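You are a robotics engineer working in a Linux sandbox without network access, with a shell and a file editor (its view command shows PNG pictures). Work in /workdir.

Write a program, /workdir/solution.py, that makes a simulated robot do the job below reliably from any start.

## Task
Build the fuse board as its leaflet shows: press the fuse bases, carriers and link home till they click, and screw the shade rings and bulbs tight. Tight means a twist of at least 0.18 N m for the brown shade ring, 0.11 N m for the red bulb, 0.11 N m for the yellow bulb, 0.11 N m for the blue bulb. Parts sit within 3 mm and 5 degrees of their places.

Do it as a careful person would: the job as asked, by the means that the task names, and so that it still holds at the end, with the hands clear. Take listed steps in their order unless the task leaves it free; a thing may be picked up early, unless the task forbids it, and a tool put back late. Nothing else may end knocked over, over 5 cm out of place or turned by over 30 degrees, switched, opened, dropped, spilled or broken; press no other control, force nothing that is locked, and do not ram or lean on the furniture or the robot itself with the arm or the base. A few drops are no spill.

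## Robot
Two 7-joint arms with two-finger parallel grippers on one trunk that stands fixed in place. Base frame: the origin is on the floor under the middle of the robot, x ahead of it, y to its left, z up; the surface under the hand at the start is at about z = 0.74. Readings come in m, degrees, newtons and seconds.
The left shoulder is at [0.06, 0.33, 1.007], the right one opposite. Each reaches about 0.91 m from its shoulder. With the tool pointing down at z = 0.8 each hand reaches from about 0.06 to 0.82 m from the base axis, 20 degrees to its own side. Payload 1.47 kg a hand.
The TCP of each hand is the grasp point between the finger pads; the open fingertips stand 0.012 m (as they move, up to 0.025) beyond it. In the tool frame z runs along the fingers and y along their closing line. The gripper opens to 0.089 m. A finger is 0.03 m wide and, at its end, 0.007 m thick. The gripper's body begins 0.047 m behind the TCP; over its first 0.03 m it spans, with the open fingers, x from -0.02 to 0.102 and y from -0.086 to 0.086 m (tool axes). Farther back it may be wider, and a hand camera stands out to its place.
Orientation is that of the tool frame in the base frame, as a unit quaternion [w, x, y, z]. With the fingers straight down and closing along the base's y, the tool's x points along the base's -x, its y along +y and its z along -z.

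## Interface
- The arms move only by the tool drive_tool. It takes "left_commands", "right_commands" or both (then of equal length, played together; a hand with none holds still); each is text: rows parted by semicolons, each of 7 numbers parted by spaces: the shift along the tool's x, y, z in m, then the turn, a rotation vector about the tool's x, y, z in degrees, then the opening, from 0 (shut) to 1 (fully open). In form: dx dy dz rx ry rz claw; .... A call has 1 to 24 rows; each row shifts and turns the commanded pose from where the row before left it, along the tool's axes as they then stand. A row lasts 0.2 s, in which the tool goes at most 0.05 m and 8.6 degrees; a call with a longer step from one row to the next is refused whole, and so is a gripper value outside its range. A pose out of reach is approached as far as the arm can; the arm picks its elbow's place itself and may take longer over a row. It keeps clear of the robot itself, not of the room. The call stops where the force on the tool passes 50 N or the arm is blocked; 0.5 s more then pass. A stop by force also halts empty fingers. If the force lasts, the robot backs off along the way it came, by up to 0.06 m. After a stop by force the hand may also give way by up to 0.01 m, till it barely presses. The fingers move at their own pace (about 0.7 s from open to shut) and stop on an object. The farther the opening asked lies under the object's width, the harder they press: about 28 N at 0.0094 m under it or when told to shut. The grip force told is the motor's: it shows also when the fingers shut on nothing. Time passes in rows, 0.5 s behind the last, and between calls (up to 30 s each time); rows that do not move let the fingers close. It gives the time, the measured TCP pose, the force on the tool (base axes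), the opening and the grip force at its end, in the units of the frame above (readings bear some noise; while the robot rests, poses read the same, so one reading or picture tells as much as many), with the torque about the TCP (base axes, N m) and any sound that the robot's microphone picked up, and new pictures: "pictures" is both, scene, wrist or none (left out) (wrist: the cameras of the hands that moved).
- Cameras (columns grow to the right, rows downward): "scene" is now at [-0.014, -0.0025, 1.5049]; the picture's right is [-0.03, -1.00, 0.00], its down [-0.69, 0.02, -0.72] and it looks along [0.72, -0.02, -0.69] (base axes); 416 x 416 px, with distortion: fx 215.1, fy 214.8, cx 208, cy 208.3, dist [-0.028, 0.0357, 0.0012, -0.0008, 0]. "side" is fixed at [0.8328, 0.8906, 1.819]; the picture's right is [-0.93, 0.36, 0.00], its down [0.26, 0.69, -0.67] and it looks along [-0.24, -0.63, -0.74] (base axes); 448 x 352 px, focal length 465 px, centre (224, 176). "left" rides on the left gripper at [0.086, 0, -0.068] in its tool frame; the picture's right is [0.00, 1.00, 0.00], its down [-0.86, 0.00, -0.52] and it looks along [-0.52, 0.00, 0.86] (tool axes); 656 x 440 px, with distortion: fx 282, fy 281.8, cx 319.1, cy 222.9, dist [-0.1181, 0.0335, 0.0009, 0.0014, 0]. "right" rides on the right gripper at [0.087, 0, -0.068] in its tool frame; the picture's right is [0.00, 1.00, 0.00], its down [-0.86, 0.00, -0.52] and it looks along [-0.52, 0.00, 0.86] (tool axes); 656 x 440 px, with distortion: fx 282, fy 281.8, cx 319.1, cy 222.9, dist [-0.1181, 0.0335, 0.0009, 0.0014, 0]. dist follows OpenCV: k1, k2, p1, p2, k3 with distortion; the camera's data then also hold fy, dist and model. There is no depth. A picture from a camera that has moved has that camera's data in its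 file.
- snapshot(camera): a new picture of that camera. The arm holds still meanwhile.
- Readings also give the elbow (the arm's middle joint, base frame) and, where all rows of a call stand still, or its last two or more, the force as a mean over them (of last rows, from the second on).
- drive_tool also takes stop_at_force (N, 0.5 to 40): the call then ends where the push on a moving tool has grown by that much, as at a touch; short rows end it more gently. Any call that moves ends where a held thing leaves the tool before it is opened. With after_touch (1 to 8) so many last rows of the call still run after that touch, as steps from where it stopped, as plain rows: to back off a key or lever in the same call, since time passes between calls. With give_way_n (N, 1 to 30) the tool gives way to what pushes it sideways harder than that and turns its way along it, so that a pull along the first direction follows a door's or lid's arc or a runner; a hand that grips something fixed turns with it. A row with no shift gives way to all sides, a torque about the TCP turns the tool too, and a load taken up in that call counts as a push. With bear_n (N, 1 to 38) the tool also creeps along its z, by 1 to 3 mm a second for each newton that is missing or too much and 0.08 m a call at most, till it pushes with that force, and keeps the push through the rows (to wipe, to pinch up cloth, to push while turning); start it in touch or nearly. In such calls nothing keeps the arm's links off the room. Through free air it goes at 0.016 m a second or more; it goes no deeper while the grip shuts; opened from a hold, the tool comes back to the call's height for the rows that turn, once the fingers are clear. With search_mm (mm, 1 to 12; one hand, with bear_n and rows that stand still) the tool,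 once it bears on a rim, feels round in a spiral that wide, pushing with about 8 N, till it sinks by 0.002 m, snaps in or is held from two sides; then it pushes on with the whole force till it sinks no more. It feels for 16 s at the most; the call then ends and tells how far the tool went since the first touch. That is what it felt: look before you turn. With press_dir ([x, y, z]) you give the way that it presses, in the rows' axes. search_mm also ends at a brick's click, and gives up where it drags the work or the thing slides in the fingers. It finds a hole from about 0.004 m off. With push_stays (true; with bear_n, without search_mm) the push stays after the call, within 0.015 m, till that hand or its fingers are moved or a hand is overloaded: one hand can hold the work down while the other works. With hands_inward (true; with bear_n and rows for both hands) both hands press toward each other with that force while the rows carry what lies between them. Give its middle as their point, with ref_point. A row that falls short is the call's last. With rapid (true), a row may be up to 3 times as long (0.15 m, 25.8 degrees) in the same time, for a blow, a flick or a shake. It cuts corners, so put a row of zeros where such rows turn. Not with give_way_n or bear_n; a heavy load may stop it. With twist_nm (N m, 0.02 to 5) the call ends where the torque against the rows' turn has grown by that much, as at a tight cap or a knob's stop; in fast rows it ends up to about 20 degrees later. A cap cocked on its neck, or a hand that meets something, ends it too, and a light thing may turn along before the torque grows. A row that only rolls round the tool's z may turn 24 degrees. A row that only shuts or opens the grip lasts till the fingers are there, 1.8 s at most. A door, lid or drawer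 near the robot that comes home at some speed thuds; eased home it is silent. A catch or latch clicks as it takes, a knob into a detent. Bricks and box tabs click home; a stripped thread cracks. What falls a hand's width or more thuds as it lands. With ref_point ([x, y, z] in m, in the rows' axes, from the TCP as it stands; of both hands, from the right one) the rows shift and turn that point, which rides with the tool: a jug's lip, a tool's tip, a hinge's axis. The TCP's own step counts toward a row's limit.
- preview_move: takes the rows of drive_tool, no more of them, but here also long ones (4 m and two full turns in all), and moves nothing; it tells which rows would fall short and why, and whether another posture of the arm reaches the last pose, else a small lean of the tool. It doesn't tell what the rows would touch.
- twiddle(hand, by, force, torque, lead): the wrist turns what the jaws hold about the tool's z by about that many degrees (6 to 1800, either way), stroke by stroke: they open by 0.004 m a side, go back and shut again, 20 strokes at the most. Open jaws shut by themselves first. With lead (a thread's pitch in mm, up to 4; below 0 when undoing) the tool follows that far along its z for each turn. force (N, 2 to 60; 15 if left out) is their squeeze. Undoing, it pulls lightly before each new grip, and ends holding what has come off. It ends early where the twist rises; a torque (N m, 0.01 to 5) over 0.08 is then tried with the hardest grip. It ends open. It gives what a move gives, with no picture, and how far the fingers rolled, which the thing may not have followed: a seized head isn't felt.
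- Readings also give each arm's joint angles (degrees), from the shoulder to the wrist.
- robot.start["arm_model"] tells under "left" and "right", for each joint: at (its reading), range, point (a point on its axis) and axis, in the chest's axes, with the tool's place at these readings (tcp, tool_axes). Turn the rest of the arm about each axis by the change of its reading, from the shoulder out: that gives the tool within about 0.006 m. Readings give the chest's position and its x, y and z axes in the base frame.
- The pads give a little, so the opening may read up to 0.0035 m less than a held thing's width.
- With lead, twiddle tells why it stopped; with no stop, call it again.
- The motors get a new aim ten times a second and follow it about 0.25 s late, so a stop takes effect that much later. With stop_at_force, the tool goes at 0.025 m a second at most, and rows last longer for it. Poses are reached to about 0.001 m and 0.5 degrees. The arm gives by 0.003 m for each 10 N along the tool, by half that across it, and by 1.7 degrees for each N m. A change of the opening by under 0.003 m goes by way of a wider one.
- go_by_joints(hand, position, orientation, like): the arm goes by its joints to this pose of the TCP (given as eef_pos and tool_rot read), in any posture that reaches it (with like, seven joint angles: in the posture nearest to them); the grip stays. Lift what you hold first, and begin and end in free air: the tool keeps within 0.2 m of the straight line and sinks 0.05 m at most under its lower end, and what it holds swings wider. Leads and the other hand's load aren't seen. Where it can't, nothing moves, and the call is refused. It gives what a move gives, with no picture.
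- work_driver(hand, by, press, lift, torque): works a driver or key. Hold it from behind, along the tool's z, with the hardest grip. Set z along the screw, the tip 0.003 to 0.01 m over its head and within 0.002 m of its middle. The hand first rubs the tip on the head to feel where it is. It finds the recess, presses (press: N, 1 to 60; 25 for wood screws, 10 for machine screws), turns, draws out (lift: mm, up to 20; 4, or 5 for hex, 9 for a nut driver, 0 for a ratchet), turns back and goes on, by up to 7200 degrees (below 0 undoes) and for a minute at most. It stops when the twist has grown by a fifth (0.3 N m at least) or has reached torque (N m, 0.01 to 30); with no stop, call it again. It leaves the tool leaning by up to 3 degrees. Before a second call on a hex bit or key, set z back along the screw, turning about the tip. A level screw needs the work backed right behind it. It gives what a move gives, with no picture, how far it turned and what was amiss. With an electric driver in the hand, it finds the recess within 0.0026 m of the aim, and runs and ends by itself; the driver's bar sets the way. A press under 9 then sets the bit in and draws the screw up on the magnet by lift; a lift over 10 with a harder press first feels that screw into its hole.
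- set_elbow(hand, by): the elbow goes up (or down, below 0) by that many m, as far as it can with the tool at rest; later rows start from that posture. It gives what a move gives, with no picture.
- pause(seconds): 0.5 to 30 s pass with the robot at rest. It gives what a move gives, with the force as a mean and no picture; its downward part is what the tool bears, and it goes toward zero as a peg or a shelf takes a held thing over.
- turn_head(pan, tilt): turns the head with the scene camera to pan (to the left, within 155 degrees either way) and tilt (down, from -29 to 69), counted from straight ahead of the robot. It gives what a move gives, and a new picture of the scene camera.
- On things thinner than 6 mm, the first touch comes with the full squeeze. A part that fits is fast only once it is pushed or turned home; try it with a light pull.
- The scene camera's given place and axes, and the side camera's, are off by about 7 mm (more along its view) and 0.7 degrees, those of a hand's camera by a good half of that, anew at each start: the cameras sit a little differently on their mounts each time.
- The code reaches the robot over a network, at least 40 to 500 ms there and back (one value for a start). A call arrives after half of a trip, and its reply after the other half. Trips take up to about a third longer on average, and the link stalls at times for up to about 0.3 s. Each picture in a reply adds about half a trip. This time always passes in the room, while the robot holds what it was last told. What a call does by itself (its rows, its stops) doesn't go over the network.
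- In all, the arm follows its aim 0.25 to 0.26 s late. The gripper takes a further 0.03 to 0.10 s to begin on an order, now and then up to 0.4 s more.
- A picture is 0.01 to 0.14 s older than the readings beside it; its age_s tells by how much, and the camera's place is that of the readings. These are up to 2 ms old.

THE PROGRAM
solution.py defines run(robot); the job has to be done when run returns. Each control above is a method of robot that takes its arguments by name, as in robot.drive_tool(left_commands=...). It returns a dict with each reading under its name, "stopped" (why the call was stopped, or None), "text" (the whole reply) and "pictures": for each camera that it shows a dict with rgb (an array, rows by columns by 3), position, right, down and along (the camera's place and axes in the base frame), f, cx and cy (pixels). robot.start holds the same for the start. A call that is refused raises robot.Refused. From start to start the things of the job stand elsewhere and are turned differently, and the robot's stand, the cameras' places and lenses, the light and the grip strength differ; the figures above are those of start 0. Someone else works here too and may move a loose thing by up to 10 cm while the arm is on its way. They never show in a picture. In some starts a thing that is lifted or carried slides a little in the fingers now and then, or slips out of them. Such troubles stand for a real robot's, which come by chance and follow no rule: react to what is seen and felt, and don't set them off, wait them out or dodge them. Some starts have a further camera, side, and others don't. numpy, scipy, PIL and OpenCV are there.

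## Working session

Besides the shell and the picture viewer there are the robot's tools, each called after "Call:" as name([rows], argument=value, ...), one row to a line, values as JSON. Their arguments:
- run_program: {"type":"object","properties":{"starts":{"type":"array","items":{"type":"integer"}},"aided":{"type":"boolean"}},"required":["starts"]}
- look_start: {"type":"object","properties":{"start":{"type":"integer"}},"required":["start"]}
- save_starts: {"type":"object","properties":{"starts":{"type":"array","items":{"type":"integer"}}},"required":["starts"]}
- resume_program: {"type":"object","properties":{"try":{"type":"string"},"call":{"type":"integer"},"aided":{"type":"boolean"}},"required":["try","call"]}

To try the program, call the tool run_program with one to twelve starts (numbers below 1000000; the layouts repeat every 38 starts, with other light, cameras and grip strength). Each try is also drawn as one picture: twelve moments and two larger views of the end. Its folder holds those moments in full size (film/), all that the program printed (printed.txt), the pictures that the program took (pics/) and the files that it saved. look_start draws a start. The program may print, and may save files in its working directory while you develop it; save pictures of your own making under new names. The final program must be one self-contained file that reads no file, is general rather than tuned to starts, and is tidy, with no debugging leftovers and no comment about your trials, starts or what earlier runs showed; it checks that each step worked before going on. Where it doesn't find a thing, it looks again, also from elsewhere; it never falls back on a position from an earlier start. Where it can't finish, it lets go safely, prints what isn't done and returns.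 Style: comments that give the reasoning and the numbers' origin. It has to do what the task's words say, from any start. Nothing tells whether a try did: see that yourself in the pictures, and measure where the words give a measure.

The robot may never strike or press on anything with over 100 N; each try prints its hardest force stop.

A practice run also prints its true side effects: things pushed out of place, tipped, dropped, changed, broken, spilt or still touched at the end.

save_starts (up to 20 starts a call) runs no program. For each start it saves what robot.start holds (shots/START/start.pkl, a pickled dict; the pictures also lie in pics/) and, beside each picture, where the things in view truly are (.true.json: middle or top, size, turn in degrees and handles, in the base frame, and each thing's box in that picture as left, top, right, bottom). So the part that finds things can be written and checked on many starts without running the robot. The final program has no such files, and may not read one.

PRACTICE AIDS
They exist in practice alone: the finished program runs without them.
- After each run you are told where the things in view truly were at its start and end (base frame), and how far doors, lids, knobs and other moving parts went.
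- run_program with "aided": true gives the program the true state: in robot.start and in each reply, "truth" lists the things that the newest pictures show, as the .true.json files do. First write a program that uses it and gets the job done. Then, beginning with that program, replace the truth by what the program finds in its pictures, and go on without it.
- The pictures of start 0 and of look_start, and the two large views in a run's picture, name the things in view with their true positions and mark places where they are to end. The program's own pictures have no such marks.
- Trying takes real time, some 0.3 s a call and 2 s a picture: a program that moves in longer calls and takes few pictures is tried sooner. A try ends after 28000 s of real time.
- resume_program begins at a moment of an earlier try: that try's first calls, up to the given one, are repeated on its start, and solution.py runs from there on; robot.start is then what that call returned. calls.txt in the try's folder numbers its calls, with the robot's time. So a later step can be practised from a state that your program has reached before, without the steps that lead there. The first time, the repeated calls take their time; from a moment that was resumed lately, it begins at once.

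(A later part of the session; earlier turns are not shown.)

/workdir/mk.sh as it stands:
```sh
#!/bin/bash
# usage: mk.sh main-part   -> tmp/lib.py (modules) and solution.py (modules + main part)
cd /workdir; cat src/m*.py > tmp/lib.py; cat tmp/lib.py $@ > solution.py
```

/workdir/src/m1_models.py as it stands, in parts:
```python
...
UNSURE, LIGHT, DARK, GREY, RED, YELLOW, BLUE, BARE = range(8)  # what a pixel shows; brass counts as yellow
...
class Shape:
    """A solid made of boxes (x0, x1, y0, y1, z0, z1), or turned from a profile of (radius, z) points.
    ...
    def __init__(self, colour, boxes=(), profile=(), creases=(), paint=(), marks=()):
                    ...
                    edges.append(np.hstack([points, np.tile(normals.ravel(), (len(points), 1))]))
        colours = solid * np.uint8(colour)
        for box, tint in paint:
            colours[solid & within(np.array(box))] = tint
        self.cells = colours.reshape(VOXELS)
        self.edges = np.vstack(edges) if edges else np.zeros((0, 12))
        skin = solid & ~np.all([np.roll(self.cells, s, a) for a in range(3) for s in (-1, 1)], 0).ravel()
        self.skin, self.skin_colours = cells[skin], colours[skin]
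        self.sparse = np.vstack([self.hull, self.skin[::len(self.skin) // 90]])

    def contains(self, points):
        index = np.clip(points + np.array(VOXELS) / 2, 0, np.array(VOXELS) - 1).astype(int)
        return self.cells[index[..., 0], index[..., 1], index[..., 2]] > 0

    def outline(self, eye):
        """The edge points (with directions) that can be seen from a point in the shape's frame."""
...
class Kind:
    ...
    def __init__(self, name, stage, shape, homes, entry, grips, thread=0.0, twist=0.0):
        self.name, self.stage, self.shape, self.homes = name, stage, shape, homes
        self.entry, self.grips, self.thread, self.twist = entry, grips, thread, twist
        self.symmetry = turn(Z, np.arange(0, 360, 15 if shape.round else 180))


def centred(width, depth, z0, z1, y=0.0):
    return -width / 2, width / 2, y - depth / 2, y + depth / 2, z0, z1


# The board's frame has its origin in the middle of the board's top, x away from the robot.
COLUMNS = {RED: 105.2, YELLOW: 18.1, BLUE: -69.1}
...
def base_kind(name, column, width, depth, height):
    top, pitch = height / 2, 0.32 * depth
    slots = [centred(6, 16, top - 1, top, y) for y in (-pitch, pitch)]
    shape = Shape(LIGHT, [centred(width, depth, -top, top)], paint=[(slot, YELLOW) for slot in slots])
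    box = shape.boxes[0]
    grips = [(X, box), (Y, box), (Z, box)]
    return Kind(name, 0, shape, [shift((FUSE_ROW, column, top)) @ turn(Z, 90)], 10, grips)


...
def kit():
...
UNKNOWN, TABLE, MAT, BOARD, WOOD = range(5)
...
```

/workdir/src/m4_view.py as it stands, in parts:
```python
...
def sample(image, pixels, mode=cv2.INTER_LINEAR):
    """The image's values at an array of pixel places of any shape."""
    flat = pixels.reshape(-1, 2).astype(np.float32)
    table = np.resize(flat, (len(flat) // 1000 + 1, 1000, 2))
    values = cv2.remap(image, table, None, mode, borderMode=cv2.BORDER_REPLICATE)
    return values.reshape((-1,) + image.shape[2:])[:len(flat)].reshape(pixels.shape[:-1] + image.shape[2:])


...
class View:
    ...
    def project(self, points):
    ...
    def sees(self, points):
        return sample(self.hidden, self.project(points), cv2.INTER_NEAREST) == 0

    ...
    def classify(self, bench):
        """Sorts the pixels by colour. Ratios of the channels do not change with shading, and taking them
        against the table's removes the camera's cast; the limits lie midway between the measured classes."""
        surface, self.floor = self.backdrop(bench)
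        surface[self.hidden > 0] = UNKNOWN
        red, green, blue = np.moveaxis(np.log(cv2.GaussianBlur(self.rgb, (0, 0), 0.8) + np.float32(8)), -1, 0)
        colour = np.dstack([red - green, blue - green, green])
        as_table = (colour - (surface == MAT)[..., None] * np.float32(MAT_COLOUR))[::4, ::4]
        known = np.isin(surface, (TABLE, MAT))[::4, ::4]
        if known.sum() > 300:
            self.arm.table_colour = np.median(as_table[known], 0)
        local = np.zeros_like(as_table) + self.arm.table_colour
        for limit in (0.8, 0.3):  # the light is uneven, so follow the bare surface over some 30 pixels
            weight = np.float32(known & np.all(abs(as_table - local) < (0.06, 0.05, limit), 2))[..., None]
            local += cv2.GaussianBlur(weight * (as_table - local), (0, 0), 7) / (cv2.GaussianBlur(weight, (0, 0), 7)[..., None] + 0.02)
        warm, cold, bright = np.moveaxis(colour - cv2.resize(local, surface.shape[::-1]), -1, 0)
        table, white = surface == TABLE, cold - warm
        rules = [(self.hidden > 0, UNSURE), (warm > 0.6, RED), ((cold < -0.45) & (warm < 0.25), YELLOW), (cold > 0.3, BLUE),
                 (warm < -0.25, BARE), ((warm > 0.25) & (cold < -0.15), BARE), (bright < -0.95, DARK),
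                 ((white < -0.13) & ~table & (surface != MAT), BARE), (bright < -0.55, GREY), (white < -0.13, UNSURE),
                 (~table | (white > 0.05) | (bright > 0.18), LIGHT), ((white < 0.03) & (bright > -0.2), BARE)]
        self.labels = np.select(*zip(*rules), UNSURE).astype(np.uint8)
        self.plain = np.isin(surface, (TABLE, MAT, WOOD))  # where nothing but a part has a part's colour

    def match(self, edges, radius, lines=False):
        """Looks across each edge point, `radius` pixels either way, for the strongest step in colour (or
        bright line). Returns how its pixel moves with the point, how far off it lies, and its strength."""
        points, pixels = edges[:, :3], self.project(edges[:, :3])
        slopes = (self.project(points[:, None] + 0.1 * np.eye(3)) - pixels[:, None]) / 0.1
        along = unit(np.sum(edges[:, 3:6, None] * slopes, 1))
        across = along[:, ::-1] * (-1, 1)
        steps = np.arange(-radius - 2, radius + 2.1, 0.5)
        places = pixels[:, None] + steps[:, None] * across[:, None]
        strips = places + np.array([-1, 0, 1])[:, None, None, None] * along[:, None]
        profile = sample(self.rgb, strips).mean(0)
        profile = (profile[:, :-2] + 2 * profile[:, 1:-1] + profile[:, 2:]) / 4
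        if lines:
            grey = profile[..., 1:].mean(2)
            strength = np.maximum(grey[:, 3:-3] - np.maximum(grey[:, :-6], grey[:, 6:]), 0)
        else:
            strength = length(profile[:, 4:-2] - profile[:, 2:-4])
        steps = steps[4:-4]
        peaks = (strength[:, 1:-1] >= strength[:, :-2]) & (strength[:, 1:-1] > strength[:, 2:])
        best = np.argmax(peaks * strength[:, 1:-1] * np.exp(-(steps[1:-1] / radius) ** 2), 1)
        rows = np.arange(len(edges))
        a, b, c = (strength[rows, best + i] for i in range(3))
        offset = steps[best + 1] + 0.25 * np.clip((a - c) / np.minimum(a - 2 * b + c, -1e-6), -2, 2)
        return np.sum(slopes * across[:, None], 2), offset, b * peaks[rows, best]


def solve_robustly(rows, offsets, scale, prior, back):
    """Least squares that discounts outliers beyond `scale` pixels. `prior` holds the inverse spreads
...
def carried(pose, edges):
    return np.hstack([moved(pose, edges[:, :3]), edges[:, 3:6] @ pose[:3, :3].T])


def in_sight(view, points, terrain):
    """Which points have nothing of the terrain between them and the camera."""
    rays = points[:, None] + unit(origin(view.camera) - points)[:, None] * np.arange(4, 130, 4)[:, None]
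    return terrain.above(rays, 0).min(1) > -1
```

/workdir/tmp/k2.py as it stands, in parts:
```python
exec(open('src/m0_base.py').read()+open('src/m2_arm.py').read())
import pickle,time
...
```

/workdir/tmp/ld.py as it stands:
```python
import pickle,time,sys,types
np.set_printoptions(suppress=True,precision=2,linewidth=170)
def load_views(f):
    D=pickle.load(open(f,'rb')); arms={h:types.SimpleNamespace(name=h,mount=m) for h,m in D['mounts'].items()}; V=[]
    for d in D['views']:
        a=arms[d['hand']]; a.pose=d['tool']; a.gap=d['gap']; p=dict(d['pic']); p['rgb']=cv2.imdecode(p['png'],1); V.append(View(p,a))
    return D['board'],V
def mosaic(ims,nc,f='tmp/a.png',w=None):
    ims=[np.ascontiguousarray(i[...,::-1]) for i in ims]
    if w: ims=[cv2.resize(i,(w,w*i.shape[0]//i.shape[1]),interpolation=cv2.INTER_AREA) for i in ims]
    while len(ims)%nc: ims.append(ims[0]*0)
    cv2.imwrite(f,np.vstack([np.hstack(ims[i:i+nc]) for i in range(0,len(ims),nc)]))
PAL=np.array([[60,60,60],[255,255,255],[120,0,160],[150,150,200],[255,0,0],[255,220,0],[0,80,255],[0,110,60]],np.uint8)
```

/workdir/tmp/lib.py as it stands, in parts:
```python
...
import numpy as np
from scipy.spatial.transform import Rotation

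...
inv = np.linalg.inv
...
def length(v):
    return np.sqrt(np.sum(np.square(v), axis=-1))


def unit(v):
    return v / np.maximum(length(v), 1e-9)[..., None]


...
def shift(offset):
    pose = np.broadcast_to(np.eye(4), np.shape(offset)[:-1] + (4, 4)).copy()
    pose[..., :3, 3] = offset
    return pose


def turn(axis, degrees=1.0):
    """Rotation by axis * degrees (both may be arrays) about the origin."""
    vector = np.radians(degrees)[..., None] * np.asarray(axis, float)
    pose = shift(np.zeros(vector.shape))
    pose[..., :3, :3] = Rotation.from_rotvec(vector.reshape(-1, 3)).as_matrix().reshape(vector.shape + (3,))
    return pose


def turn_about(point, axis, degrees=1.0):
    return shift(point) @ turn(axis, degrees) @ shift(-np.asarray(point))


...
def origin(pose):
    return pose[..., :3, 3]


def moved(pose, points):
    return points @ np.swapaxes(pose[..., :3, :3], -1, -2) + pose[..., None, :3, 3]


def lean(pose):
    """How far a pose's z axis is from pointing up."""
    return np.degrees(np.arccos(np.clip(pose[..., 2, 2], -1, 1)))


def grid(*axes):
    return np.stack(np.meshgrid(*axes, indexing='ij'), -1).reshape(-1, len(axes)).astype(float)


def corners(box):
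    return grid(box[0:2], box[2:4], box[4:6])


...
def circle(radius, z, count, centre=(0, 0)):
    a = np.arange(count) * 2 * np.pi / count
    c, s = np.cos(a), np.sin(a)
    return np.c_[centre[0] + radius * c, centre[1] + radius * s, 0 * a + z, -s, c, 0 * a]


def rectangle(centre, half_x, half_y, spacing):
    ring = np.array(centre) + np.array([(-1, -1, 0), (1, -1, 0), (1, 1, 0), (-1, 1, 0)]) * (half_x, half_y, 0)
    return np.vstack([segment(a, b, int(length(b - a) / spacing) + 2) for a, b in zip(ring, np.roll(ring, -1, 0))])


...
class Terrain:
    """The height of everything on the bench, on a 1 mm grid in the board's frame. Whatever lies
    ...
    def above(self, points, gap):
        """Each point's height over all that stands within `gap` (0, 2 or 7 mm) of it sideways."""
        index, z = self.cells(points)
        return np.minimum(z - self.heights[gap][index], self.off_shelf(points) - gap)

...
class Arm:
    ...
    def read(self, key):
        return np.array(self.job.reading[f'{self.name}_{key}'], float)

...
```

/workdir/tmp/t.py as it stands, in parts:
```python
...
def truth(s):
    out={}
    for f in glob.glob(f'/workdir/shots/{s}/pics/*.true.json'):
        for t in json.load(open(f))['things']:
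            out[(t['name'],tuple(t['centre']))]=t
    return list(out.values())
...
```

View /workdir/tmp/a.png

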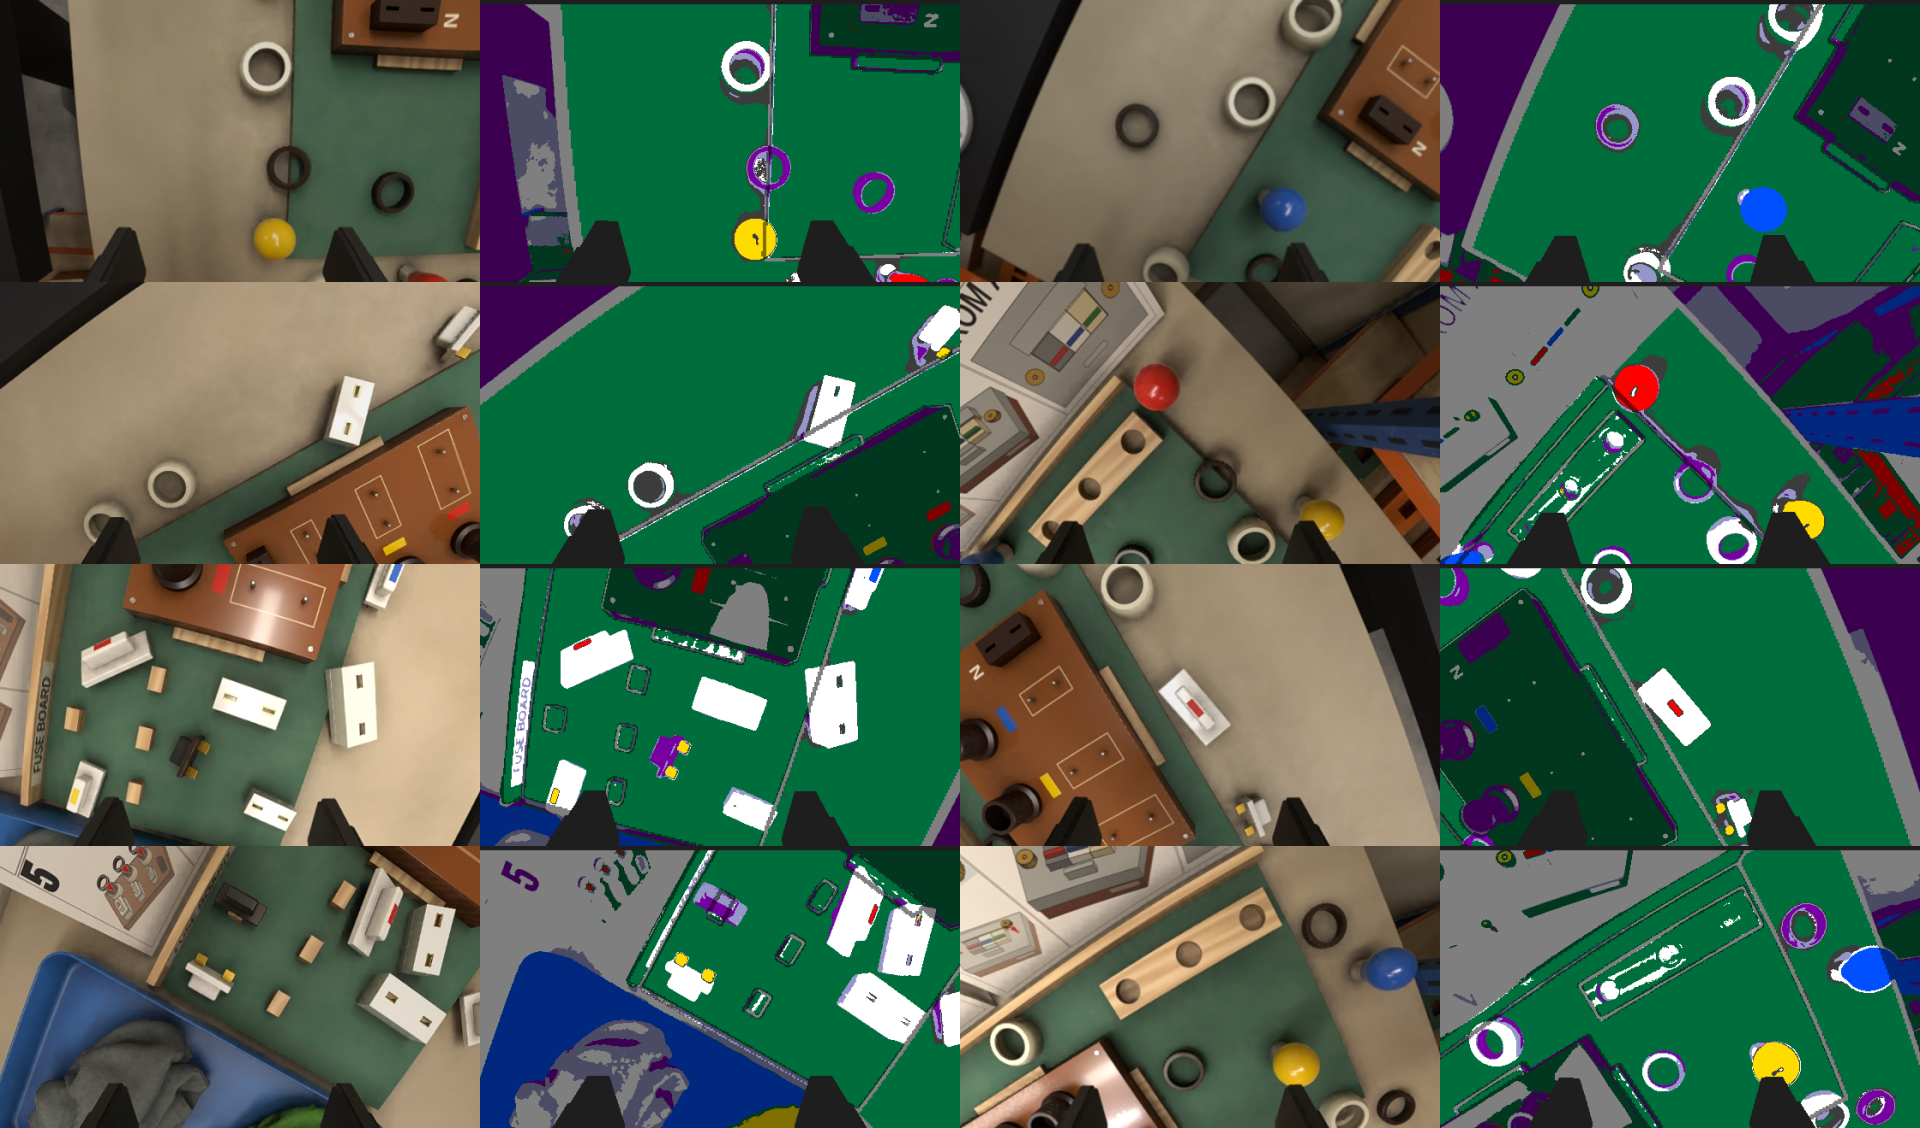

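```bash
cd /workdir; python3 - <<'E'
s=open('src/m4_view.py').read()
a=s.index("        table, white = surface == TABLE"); b=s.index("        self.labels = np.select")
s=s[:a]+'''        white = cold - warm
        rules = [(self.hidden > 0, UNSURE), (warm > 0.6, RED), ((cold < -0.45) & (warm < 0.25), YELLOW), (cold > 0.3, BLUE),
                 (warm < -0.25, BARE), ((warm > 0.25) & (cold < -0.15), BARE), (bright < -0.95, DARK),
                 ((white < -0.1) & np.isin(surface, (BOARD, WOOD)), BARE), (bright < -0.55, GREY), (white < -0.13, UNSURE),
                 ((surface == MAT) | (white > 0.05), LIGHT), ((surface == TABLE) & (bright > 0.18), LIGHT),
                 ((surface == TABLE) & (white < 0.03) & (bright > -0.2), BARE)]
'''+s[b:]
s=s.replace('''    def match(self, edges''','''    def render(self, shape, pose):
        """A picture of the shape's colours, 0 where it is not."""
        points = moved(pose, shape.skin)
        depth = length(points - origin(self.camera))
        size = int(1.5 * self.focal[0] / depth.min()) + 1
        order = np.argsort(-depth)
        pixels = self.project(points[order])[:, None] + grid(range(size), range(size)) + 1 - size / 2
        x, y = np.clip(pixels, 0, np.array(self.hidden.shape[::-1]) - 1).astype(int).T
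        picture = np.zeros_like(self.hidden)
        picture[y.T, x.T] = shape.skin_colours[order, None]
        return picture

    def match(self, edges''')
open('src/m4_view.py','w').write(s)
s=open('src/m1_models.py').read()
s=s.replace('''        self.sparse = np.vstack([self.hull, self.skin[::len(self.skin) // 90]])
''','''        self.sparse = np.vstack([self.hull, self.skin[::len(self.skin) // 90]])
        self.radius = length(self.hull).max()
        probes = np.random.default_rng(0).uniform(self.hull.min(0) - 7, self.hull.max(0) + 7, (4000, 3))
        near = lambda gap: self.contains(probes[:, None] + gap * unit(grid(*[(-1, 0, 1)] * 3)))
        self.core = spread_out(probes[near(0.9).all(1)], 70)  # points inside it, and points 3 to 6 mm outside
        self.shell = spread_out(probes[near(6).any(1) & ~near(3).any(1)], 70)
''')
s=s.replace('''    shape = Shape(LIGHT, [centred(width, depth, -top, top)], paint=[(slot, YELLOW) for slot in slots])''',
'''    marks = [rectangle((0, y, top), 3, 8, 5) for y in (-pitch, pitch)]
    shape = Shape(LIGHT, [centred(width, depth, -top, top)], marks=marks)''')
s=s.replace('''    slots = [centred(6, 16, top - 1, top, y) for y in (-pitch, pitch)]
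''','')
open('src/m1_models.py','w').write(s)
s=open('src/m0_base.py').read()
s=s.replace('''def corners(box):''','''def spread_out(points, count):
    """A choice of points, each as far as can be from those before it."""
    chosen, gaps = [], length(points)
    for _ in range(count):
        chosen.append(points[np.argmax(gaps)])
        gaps = np.minimum(gaps if chosen[1:] else np.inf, length(points - chosen[-1]))
    return np.array(chosen)


def upright(directions):
    """The least turns that bring the directions to point up."""
    axes = unit(np.cross(directions + 1e-6 * X, Z))
    return turn(axes, np.degrees(np.arccos(np.clip(unit(directions)[..., 2], -1, 1))))


def corners(box):''')
s=s.replace("from scipy.spatial.transform","from scipy import ndimage\nfrom scipy.spatial.transform")
open('src/m0_base.py','w').write(s)
E
cat > src/m5_find.py <<'E'

# ---------------------------------------------------------------- finding parts

# How much a pixel's label (columns) speaks for a surface of some colour (rows) being there.
LIKENESS = np.array([[0, 0, 0, 0, 0, 0, 0, 0],
                     [0, 1, -0.6, 0.4, -0.2, 0, -0.2, -2],
                     [0, -0.6, 1, 0.7, -0.6, 0, -0.6, -2],
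                     [0, 0.8, 0.3, 1, -0.3, -0.3, -0.3, -1.5],
                     [0, -0.4, -0.4, -0.3, 1, -1, -1, -2],
                     [0, -0.4, -0.4, -0.3, -1, 1, -1, -2],
                     [0, -0.4, -0.4, -0.3, -1, -1, 1, -2]], np.float32)


class Part:
    """A part that has been found; `home` is set once it sits on the board."""

    def __init__(self, kind, pose, quality=0.0):
        self.kind, self.pose, self.quality, self.home = kind, pose, quality, None


class Votes:
    """For each 3 mm cell of a box in the board's frame, how far the pictures agree on a part's colour there."""
    CELL = 3.0

    def __init__(self, views, box, bench):
        axes = [np.arange(box[i], box[i + 1], self.CELL) for i in (0, 2, 4)]
        self.frame = inv(bench.to_board) @ shift(box[0::2])
        self.size = np.array([len(axis) for axis in axes])
        self.volumes = {colour: np.zeros(self.size, np.float32) for colour in (LIGHT, DARK, RED, YELLOW, BLUE)}
        likeness = np.hstack([np.minimum(LIKENESS, 0.3 * LIKENESS), LIKENESS])
        for layer, z in enumerate(axes[2]):
            points = moved(inv(bench.to_board), grid(*axes[:2], [z]))
            counts = np.zeros((len(points), 16), np.float32)
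            for view in views:
                near = np.flatnonzero(length(points - origin(view.camera)) < 450)
                if len(near):
                    planes = np.dstack([view.labels + np.uint8(8) * view.plain, view.floor.view(np.uint8), view.hidden])
                    code, floor, hidden = sample(planes, view.project(points[near]), cv2.INTER_NEAREST).T
                    counts[near, code] += (hidden == 0) & (floor.view(np.int8) < z + 3)
            buried = bench.above(points, 0) < -2
            for colour, volume in self.volumes.items():
                mean = counts @ likeness[colour] / (counts.sum(1) + 1)
                volume[..., layer] = np.where(buried, -1, np.maximum(mean, -1)).reshape(self.size[:2])

    def score(self, shape, poses):
        """High where the shape lies in cells of its colour and is surrounded by others."""
        def mean(points):
            cells = moved(inv(self.frame) @ poses, points) / self.CELL
            return ndimage.map_coordinates(self.volumes[shape.colour], cells.T, order=1, cval=-1).mean(0)
        return mean(shape.core) - 0.4 * mean(shape.shell)

    def clear(self, part):
        low, high = (np.clip((moved(inv(self.frame), origin(part.pose)[None])[0] + side * 60) / self.CELL, 0, self.size).astype(int)
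                     for side in (-1, 1))
        cells = grid(*map(np.arange, low, high))
        cells = cells[part.kind.shape.contains(moved(inv(part.pose) @ self.frame, cells * self.CELL))]
        for volume in self.volumes.values():
            volume[tuple(cells.astype(int).T)] = -1

    def guesses(self, kind, count, random):
        """Tries the shape at every likely place in every way that it can lie, and polishes the best."""
        shape, volume = kind.shape, np.pad(self.volumes[kind.shape.colour], 18, constant_values=-1)
        blurred = ndimage.uniform_filter(np.maximum(volume, 0), 15 if kind.stage in (2, 3) else 5)[18:-18:2, 18:-18:2, 18:-18:2]
        likely = np.argsort(-blurred.ravel())[:min(6000, np.sum(blurred > 0.3 * blurred.max()))]
        seeds = 2 * np.array(np.unravel_index(likely, blurred.shape)).T
        if not len(seeds):
            return []
        strides = np.array(volume.strides) // volume.itemsize
        starts, found = (seeds + 18) @ strides, []
        for rest in kind.rests:
            offsets = np.round(moved(rest, np.vstack([shape.core, shape.shell])) / self.CELL).astype(int) @ strides
            few = np.argpartition(-volume.take(offsets[:12, None] + starts).sum(0), min(60, len(starts) - 1))[:60]
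            values = volume.take(offsets[:, None] + starts[few])
            scores = values[:70].mean(0) - 0.4 * values[70:].mean(0)
            found += [(scores[i], seeds[few[i]], rest) for i in np.argsort(-scores)[:12 if shape.round else 4]]
        found.sort(key=lambda entry: -entry[0])
        poses = self.frame @ np.array([shift(self.CELL * seed) @ rest for _, seed, rest in found])
        guesses = []
        while len(poses) and len(guesses) < count:
            pose = poses[0]
            same_place = length(origin(poses) - origin(pose)) < 16
            crowded = sum(length(origin(other) - origin(pose)) < 25 for other in guesses) >= (1 if shape.round else 3)
            poses = poses[~(same_place & (crowded | (difference(kind, poses, pose)[1] < 35)))]
            for spread in (3, 2.5, 2, 1.5, 1, 0.7):
                steps = random.normal(0, spread, (2, 80, 3))
                trials = pose @ shift(steps[0]) @ turn(steps[1], 2.5)
                best = np.argsort(-self.score(shape, trials))[:6]
                pose = pose @ shift(steps[0, best].mean(0)) @ turn(steps[1, best].mean(0), 2.5)
            guesses.append(pose)
        return guesses


def difference(kind, poses, pose):
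    """Distance and angle between poses of a part, leaving out turns that make no difference to it."""
    relative = inv(pose) @ poses
    yaw = np.degrees(np.arccos(np.minimum(abs(relative[..., 1, 1]), 1)))
    return length(origin(relative)), np.maximum(lean(relative), 0 if kind.shape.round else yaw)


def good_views(views, shape, pose, terrain, count=6):
    """The nearest pictures that show most of the part."""
    points = moved(pose, shape.core)
    shown = np.array([np.mean(view.sees(points) & in_sight(view, points, terrain)) for view in views])
    cost = np.array([length(origin(view.camera) - origin(pose)) for view in views]) / np.maximum(shown, 0.01)
    return [views[i] for i in np.argsort(cost)[:count] if shown[i] > 0.4 and cost[i] < 750]


def fit_part(shape, pose, views, terrain, radii, spreads=(10,) * 3 + (15,) * 3, axes=np.eye(3)):
    """Pulls the shape's edges onto the pictures' edges. `spreads` tell how far the pose may be off, in mm
    along and degrees about the given axes. Returns the pose and the share of edge points that agree."""
    total, share = np.zeros(6), 0.0
    for radius in radii:
        rows, offsets, tried = [], [], 0
        for view in views:
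            edges = carried(pose, shape.outline(moved(inv(pose), origin(view.camera)[None])[0]))
            edges = edges[view.sees(edges[:, :3]) & in_sight(view, edges[:, :3], terrain)]
            if len(edges):
                slopes, offset, strength = view.match(edges, radius)
                row = np.hstack([slopes @ axes, np.radians(np.cross(edges[:, :3] - origin(pose), slopes)) @ axes])
                rows.append(row[strength > 4])
                offsets.append(offset[strength > 4])
                tried += len(edges)
        if tried < 12:
            return pose, 0.0
        step, rest = solve_robustly(np.vstack(rows), np.concatenate(offsets), max(radius / 5, 0.4), 1 / np.array(spreads), -total)
        pose = shift(axes @ step[:3]) @ turn_about(origin(pose), axes @ step[3:]) @ pose
        total, share = total + step, np.sum(abs(rest) < 0.8) / tried
    return pose, share


def colour_match(shape, pose, views):
    """How well the part's colours agree with the pictures (up to 1), and how much of its colour spills round it."""
    agreement, area, spill, rim = 0.0, 1e-9, 0.0, 1e-9
    for view in views:
        picture = view.render(shape, pose)
        clear = (view.hidden == 0) & (view.floor < view.floor.min() + 200)
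        inside = (picture > 0) & clear
        around = (cv2.dilate(picture, np.ones((9, 9), np.uint8)) > 0) & (cv2.dilate(picture, np.ones((3, 3), np.uint8)) == 0) & view.plain
        agreement += LIKENESS[picture[inside], view.labels[inside]].sum()
        area += np.sum(inside)
        spill += np.sum(view.labels[around] == shape.colour)
        rim += np.sum(around)
    return agreement / area, spill / rim


def examine(kind, guess, views, terrain):
    """Fits a guess to the pictures and rates it; true fits rate above 0.5."""
    views = good_views(views, kind.shape, guess, terrain)
    if len(views) < 2:
        return Part(kind, guess)
    pose, share = fit_part(kind.shape, guess, views, terrain, (7, 5, 4, 3, 2, 2))
    agreement, spill = colour_match(kind.shape, pose, views)
    part = Part(kind, pose, share * np.clip(0.3 + agreement, 0, 1) * (1 - spill))
    part.info = np.array([share, agreement, spill, len(views)])
    return part
E
python3 - <<'E'
s=open('/workdir/src/m1_models.py').read()
s=s.replace('''        self.symmetry = turn(Z, np.arange(0, 360, 15 if shape.round else 180))
''','''        self.symmetry = turn(Z, np.arange(0, 360, 15 if shape.round else 180))
        ups = np.vstack([circle(np.sin(a), np.cos(a), int(24 * np.sin(a)) + 1)[:, :3] for a in np.radians(np.arange(0, 181, 15))])
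        if shape.round:  # the ways it may lie, 15 degrees apart; long parts do not stand on end
            self.rests = inv(upright(ups[ups[:, 2] > -0.3]))
        else:
            ups = ups[(abs(ups[:, 1]) < 0.55) & (ups[:, 0] > -0.01) & (ups[:, 2] > (-0.7 if stage else -0.1))]
            self.rests = (turn(Z, np.arange(0, 360, 15))[:, None] @ upright(ups)).reshape(-1, 4, 4)
''')
open('/workdir/src/m1_models.py','w').write(s)
E
cd /workdir; ./mk.sh src/x_survey.py
cat >> tmp/ld.py <<'E'
sys.path.insert(0,'/workdir/tmp')
from t import truth
def match_truth(part,T):
    c=[t for t in T if t['name'].endswith(part.kind.name)]
    t=min(c,key=lambda t:length(1000*np.array(t['centre'])-origin(part.pose)))
    return origin(part.pose)-1000*np.array(t['centre']), lean(part.pose), t['tilt']
E
cat > tmp/a7.py <<'E'
exec(open('tmp/lib.py').read()); exec(open('tmp/ld.py').read())
t0=time.time(); K=kit(); print('kit',time.time()-t0,[len(k.rests) for k in K])
s=int(sys.argv[1]); board,V=load_views(f'data/{s}.pkl'); b=Terrain(board); T=truth(s)
for v in V: v.classify(b)
print('classify',time.time()-t0)
votes=Votes(V,np.array([-350,250,-530,425,-45,55]),b); print('votes',time.time()-t0)
rng=np.random.default_rng(0)
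for k in K:
    t1=time.time(); G=votes.guesses(k,8,rng); t2=time.time(); P=[examine(k,g,V,b) for g in G]; print(k.name,round(t2-t1,2),round(time.time()-t2,2))
    for g,p in sorted(zip(G,P),key=lambda x:-x[1].quality)[:5 if k.stage in(2,3) else 3]:
        d,l,tl=match_truth(p,T); print('   ',f'{p.quality:.2f} v{votes.score(k.shape,g[None])[0]:.2f}',getattr(p,'info',''),d,f'{l:.0f}/{tl}',np.array(difference(k,g,p.pose)).round())
E
python3 tmp/a7.py 0
```

```text
kit 1.0617849826812744 [744, 744, 744, 984, 984, 984, 984, 131, 131, 131, 131, 131]
classify 2.411874532699585
votes 6.30574893951416Traceback (most recent call last):
  File "/workdir/tmp/a7.py", line 9, in <module>
    t1=time.time(); G=votes.guesses(k,8,rng); t2=time.time(); P=[examine(k,g,V,b) for g in G]; print(k.name,round(t2-t1,2),round(time.time()-t2,2))
                                                                 ~~~~~~~^^^^^^^^^
  File "<string>", line 802, in examine
  File "<string>", line 786, in colour_match
OverflowError: Python integer 200 out of bounds for int8
```

```bash
cd /workdir; python3 - <<'E'
s=open('src/m5_find.py').read()
s=s.replace("def colour_match(shape, pose, views):","def colour_match(shape, pose, views, terrain):").replace("view.floor.min() + 200","(terrain.to_board @ pose)[2, 3] + 5").replace("colour_match(kind.shape, pose, views)","colour_match(kind.shape, pose, views, terrain)")
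open('src/m5_find.py','w').write(s)
E
./mk.sh src/x_survey.py; python3 tmp/a7.py 0
```

```text
kit 1.109790325164795 [744, 744, 744, 984, 984, 984, 984, 131, 131, 131, 131, 131]
classify 2.4163589477539062
votes 6.790747165679932
large fuse base 0.26 0.54
    0.78 v0.86 [0.8  0.94 0.02 6.  ] [0.06 0.43 0.19] 1/0 [ 5. 26.]
    0.77 v0.98 [0.78 0.94 0.02 6.  ] [0.06 0.43 0.18] 1/0 [1. 1.]
    0.46 v0.88 [0.63 0.89 0.28 6.  ] [-0.29  5.39 -4.91] 90/0 [9. 1.]
medium fuse base 0.23 0.48
    0.40 v0.90 [0.5  0.73 0.2  6.  ] [192.55 185.34   2.76] 6/10 [3. 2.]
    0.30 v0.89 [0.4  0.82 0.25 6.  ] [192.79 185.07   6.32] 104/10 [2. 6.]
    0.30 v0.86 [0.43 0.82 0.3  6.  ] [193.48 186.35   5.22] 78/10 [3. 9.]
small fuse base 0.21 0.45
    0.28 v0.84 [0.53 0.74 0.48 6.  ] [ 102.07 -119.06   -2.86] 93/0 [6. 5.]
    0.24 v0.84 [0.42 0.81 0.43 6.  ] [ 108.38 -123.06    1.64] 11/0 [2. 4.]
    0.23 v0.83 [0.41 0.89 0.44 6.  ] [ 109.46 -123.25    2.35] 65/0 [ 2. 10.]
neutral link 0.22 0.49
    0.39 v0.66 [0.68 0.28 0.01 6.  ] [-0.27  0.06 -0.39] 106/104 [ 4. 15.]
    0.37 v0.69 [0.65 0.28 0.01 6.  ] [-0.28  0.06 -0.15] 105/104 [ 1. 15.]
    0.36 v0.71 [0.63 0.29 0.01 6.  ] [-0.28  0.   -0.18] 106/104 [1. 3.]
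large fuse carrier 0.26 0.61
    0.63 v0.80 [0.63 0.87 0.   6.  ] [-0.43  0.07 -0.08] 30/33 [ 2. 17.]
    0.61 v0.85 [0.61 0.87 0.   6.  ] [-0.35  0.05 -0.16] 30/33 [1. 7.]
    0.23 v0.77 [0.39 0.52 0.26 6.  ] [-2.25  1.05  4.38] 88/33 [2. 8.]
medium fuse carrier 0.27 0.53
    0.25 v0.81 [0.42 0.72 0.41 6.  ] [ -27.68 -129.05   -5.26] 7/115 [1. 7.]
    0.23 v0.78 [0.39 0.75 0.41 6.  ] [ -19.11 -116.53   -1.02] 61/115 [2. 5.]
    0.21 v0.81 [0.4 0.6 0.4 6. ] [ -25.82 -130.35    0.38] 114/115 [3. 6.]
small fuse carrier 0.27 0.47
    0.21 v0.85 [0.43 0.69 0.51 6.  ] [-116.08  -92.32   -6.28] 7/107 [2. 7.]
    0.19 v0.83 [0.4  0.67 0.51 6.  ] [-127.68 -122.33   -8.19] 13/107 [4. 8.]
    0.18 v0.83 [0.39 0.57 0.47 6.  ] [-123.62 -120.9    -0.78] 108/107 [1. 4.]
lamp dome 0.12 0.5
    0.25 v0.64 [0.38 0.69 0.36 6.  ] [105.97 466.17  11.15] 100/0 [3. 3.]
    0.20 v0.61 [0.37 0.61 0.43 6.  ] [111.31 468.62  11.98] 89/0 [2. 1.]
    0.18 v0.69 [0.35 0.87 0.49 6.  ] [  9.04 525.35  18.46] 99/0 [4. 4.]
    0.15 v0.60 [0.22 0.73 0.33 6.  ] [-79.21 282.94   1.56] 104/0 [1. 1.]
    0.14 v0.60 [0.26 0.82 0.44 6.  ] [-78.46 286.61  -0.48] 97/0 [4. 6.]
shade ring 0.11 0.41
    0.71 v0.94 [0.74 0.67 0.   6.  ] [-0.53 -0.17  0.49] 0/0 [1. 4.]
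    0.70 v0.91 [0.72 0.67 0.   6.  ] [-0.5  -0.19  0.49] 0/0 [1. 2.]
    0.69 v0.70 [0.69 0.73 0.   6.  ] [ 0.18 -0.4  -0.  ] 1/0 [ 3. 14.]
    0.67 v0.88 [0.67 0.73 0.   6.  ] [ 0.21 -0.44 -0.05] 1/0 [2. 1.]
    0.20 v0.87 [ 0.79 -0.04  0.    6.  ] [0.01 0.3  0.42] 1/0 [1. 2.]
red bulb 0.11 0.37
    0.85 v0.53 [0.85 0.71 0.   6.  ] [ 0.04  0.25 -0.52] 3/0 [1. 7.]
    0.85 v0.59 [0.85 0.71 0.   6.  ] [ 0.13  0.22 -0.57] 3/0 [ 3. 13.]
    0.83 v0.58 [0.83 0.71 0.   6.  ] [ 0.02  0.26 -0.47] 3/0 [ 4. 26.]
yellow bulb 0.13 0.28
    0.84 v0.90 [0.84 0.87 0.   6.  ] [0.02 0.29 0.28] 0/0 [1. 2.]
    0.83 v0.90 [0.83 0.87 0.   6.  ] [0.05 0.28 0.29] 0/0 [1. 2.]
    0.54 v0.72 [0.61 0.61 0.03 6.  ] [6.77 3.48 2.44] 30/0 [2. 9.]
blue bulb 0.11 0.37
    0.86 v0.51 [0.88 0.68 0.   6.  ] [-0.13  0.31 -0.49] 3/0 [ 1. 11.]
    0.81 v0.47 [0.83 0.67 0.   6.  ] [-0.24  0.32 -0.65] 2/0 [13. 21.]
    0.80 v0.48 [0.8  0.71 0.   6.  ] [-0.25  0.25 -0.72] 2/0 [2. 1.]
```

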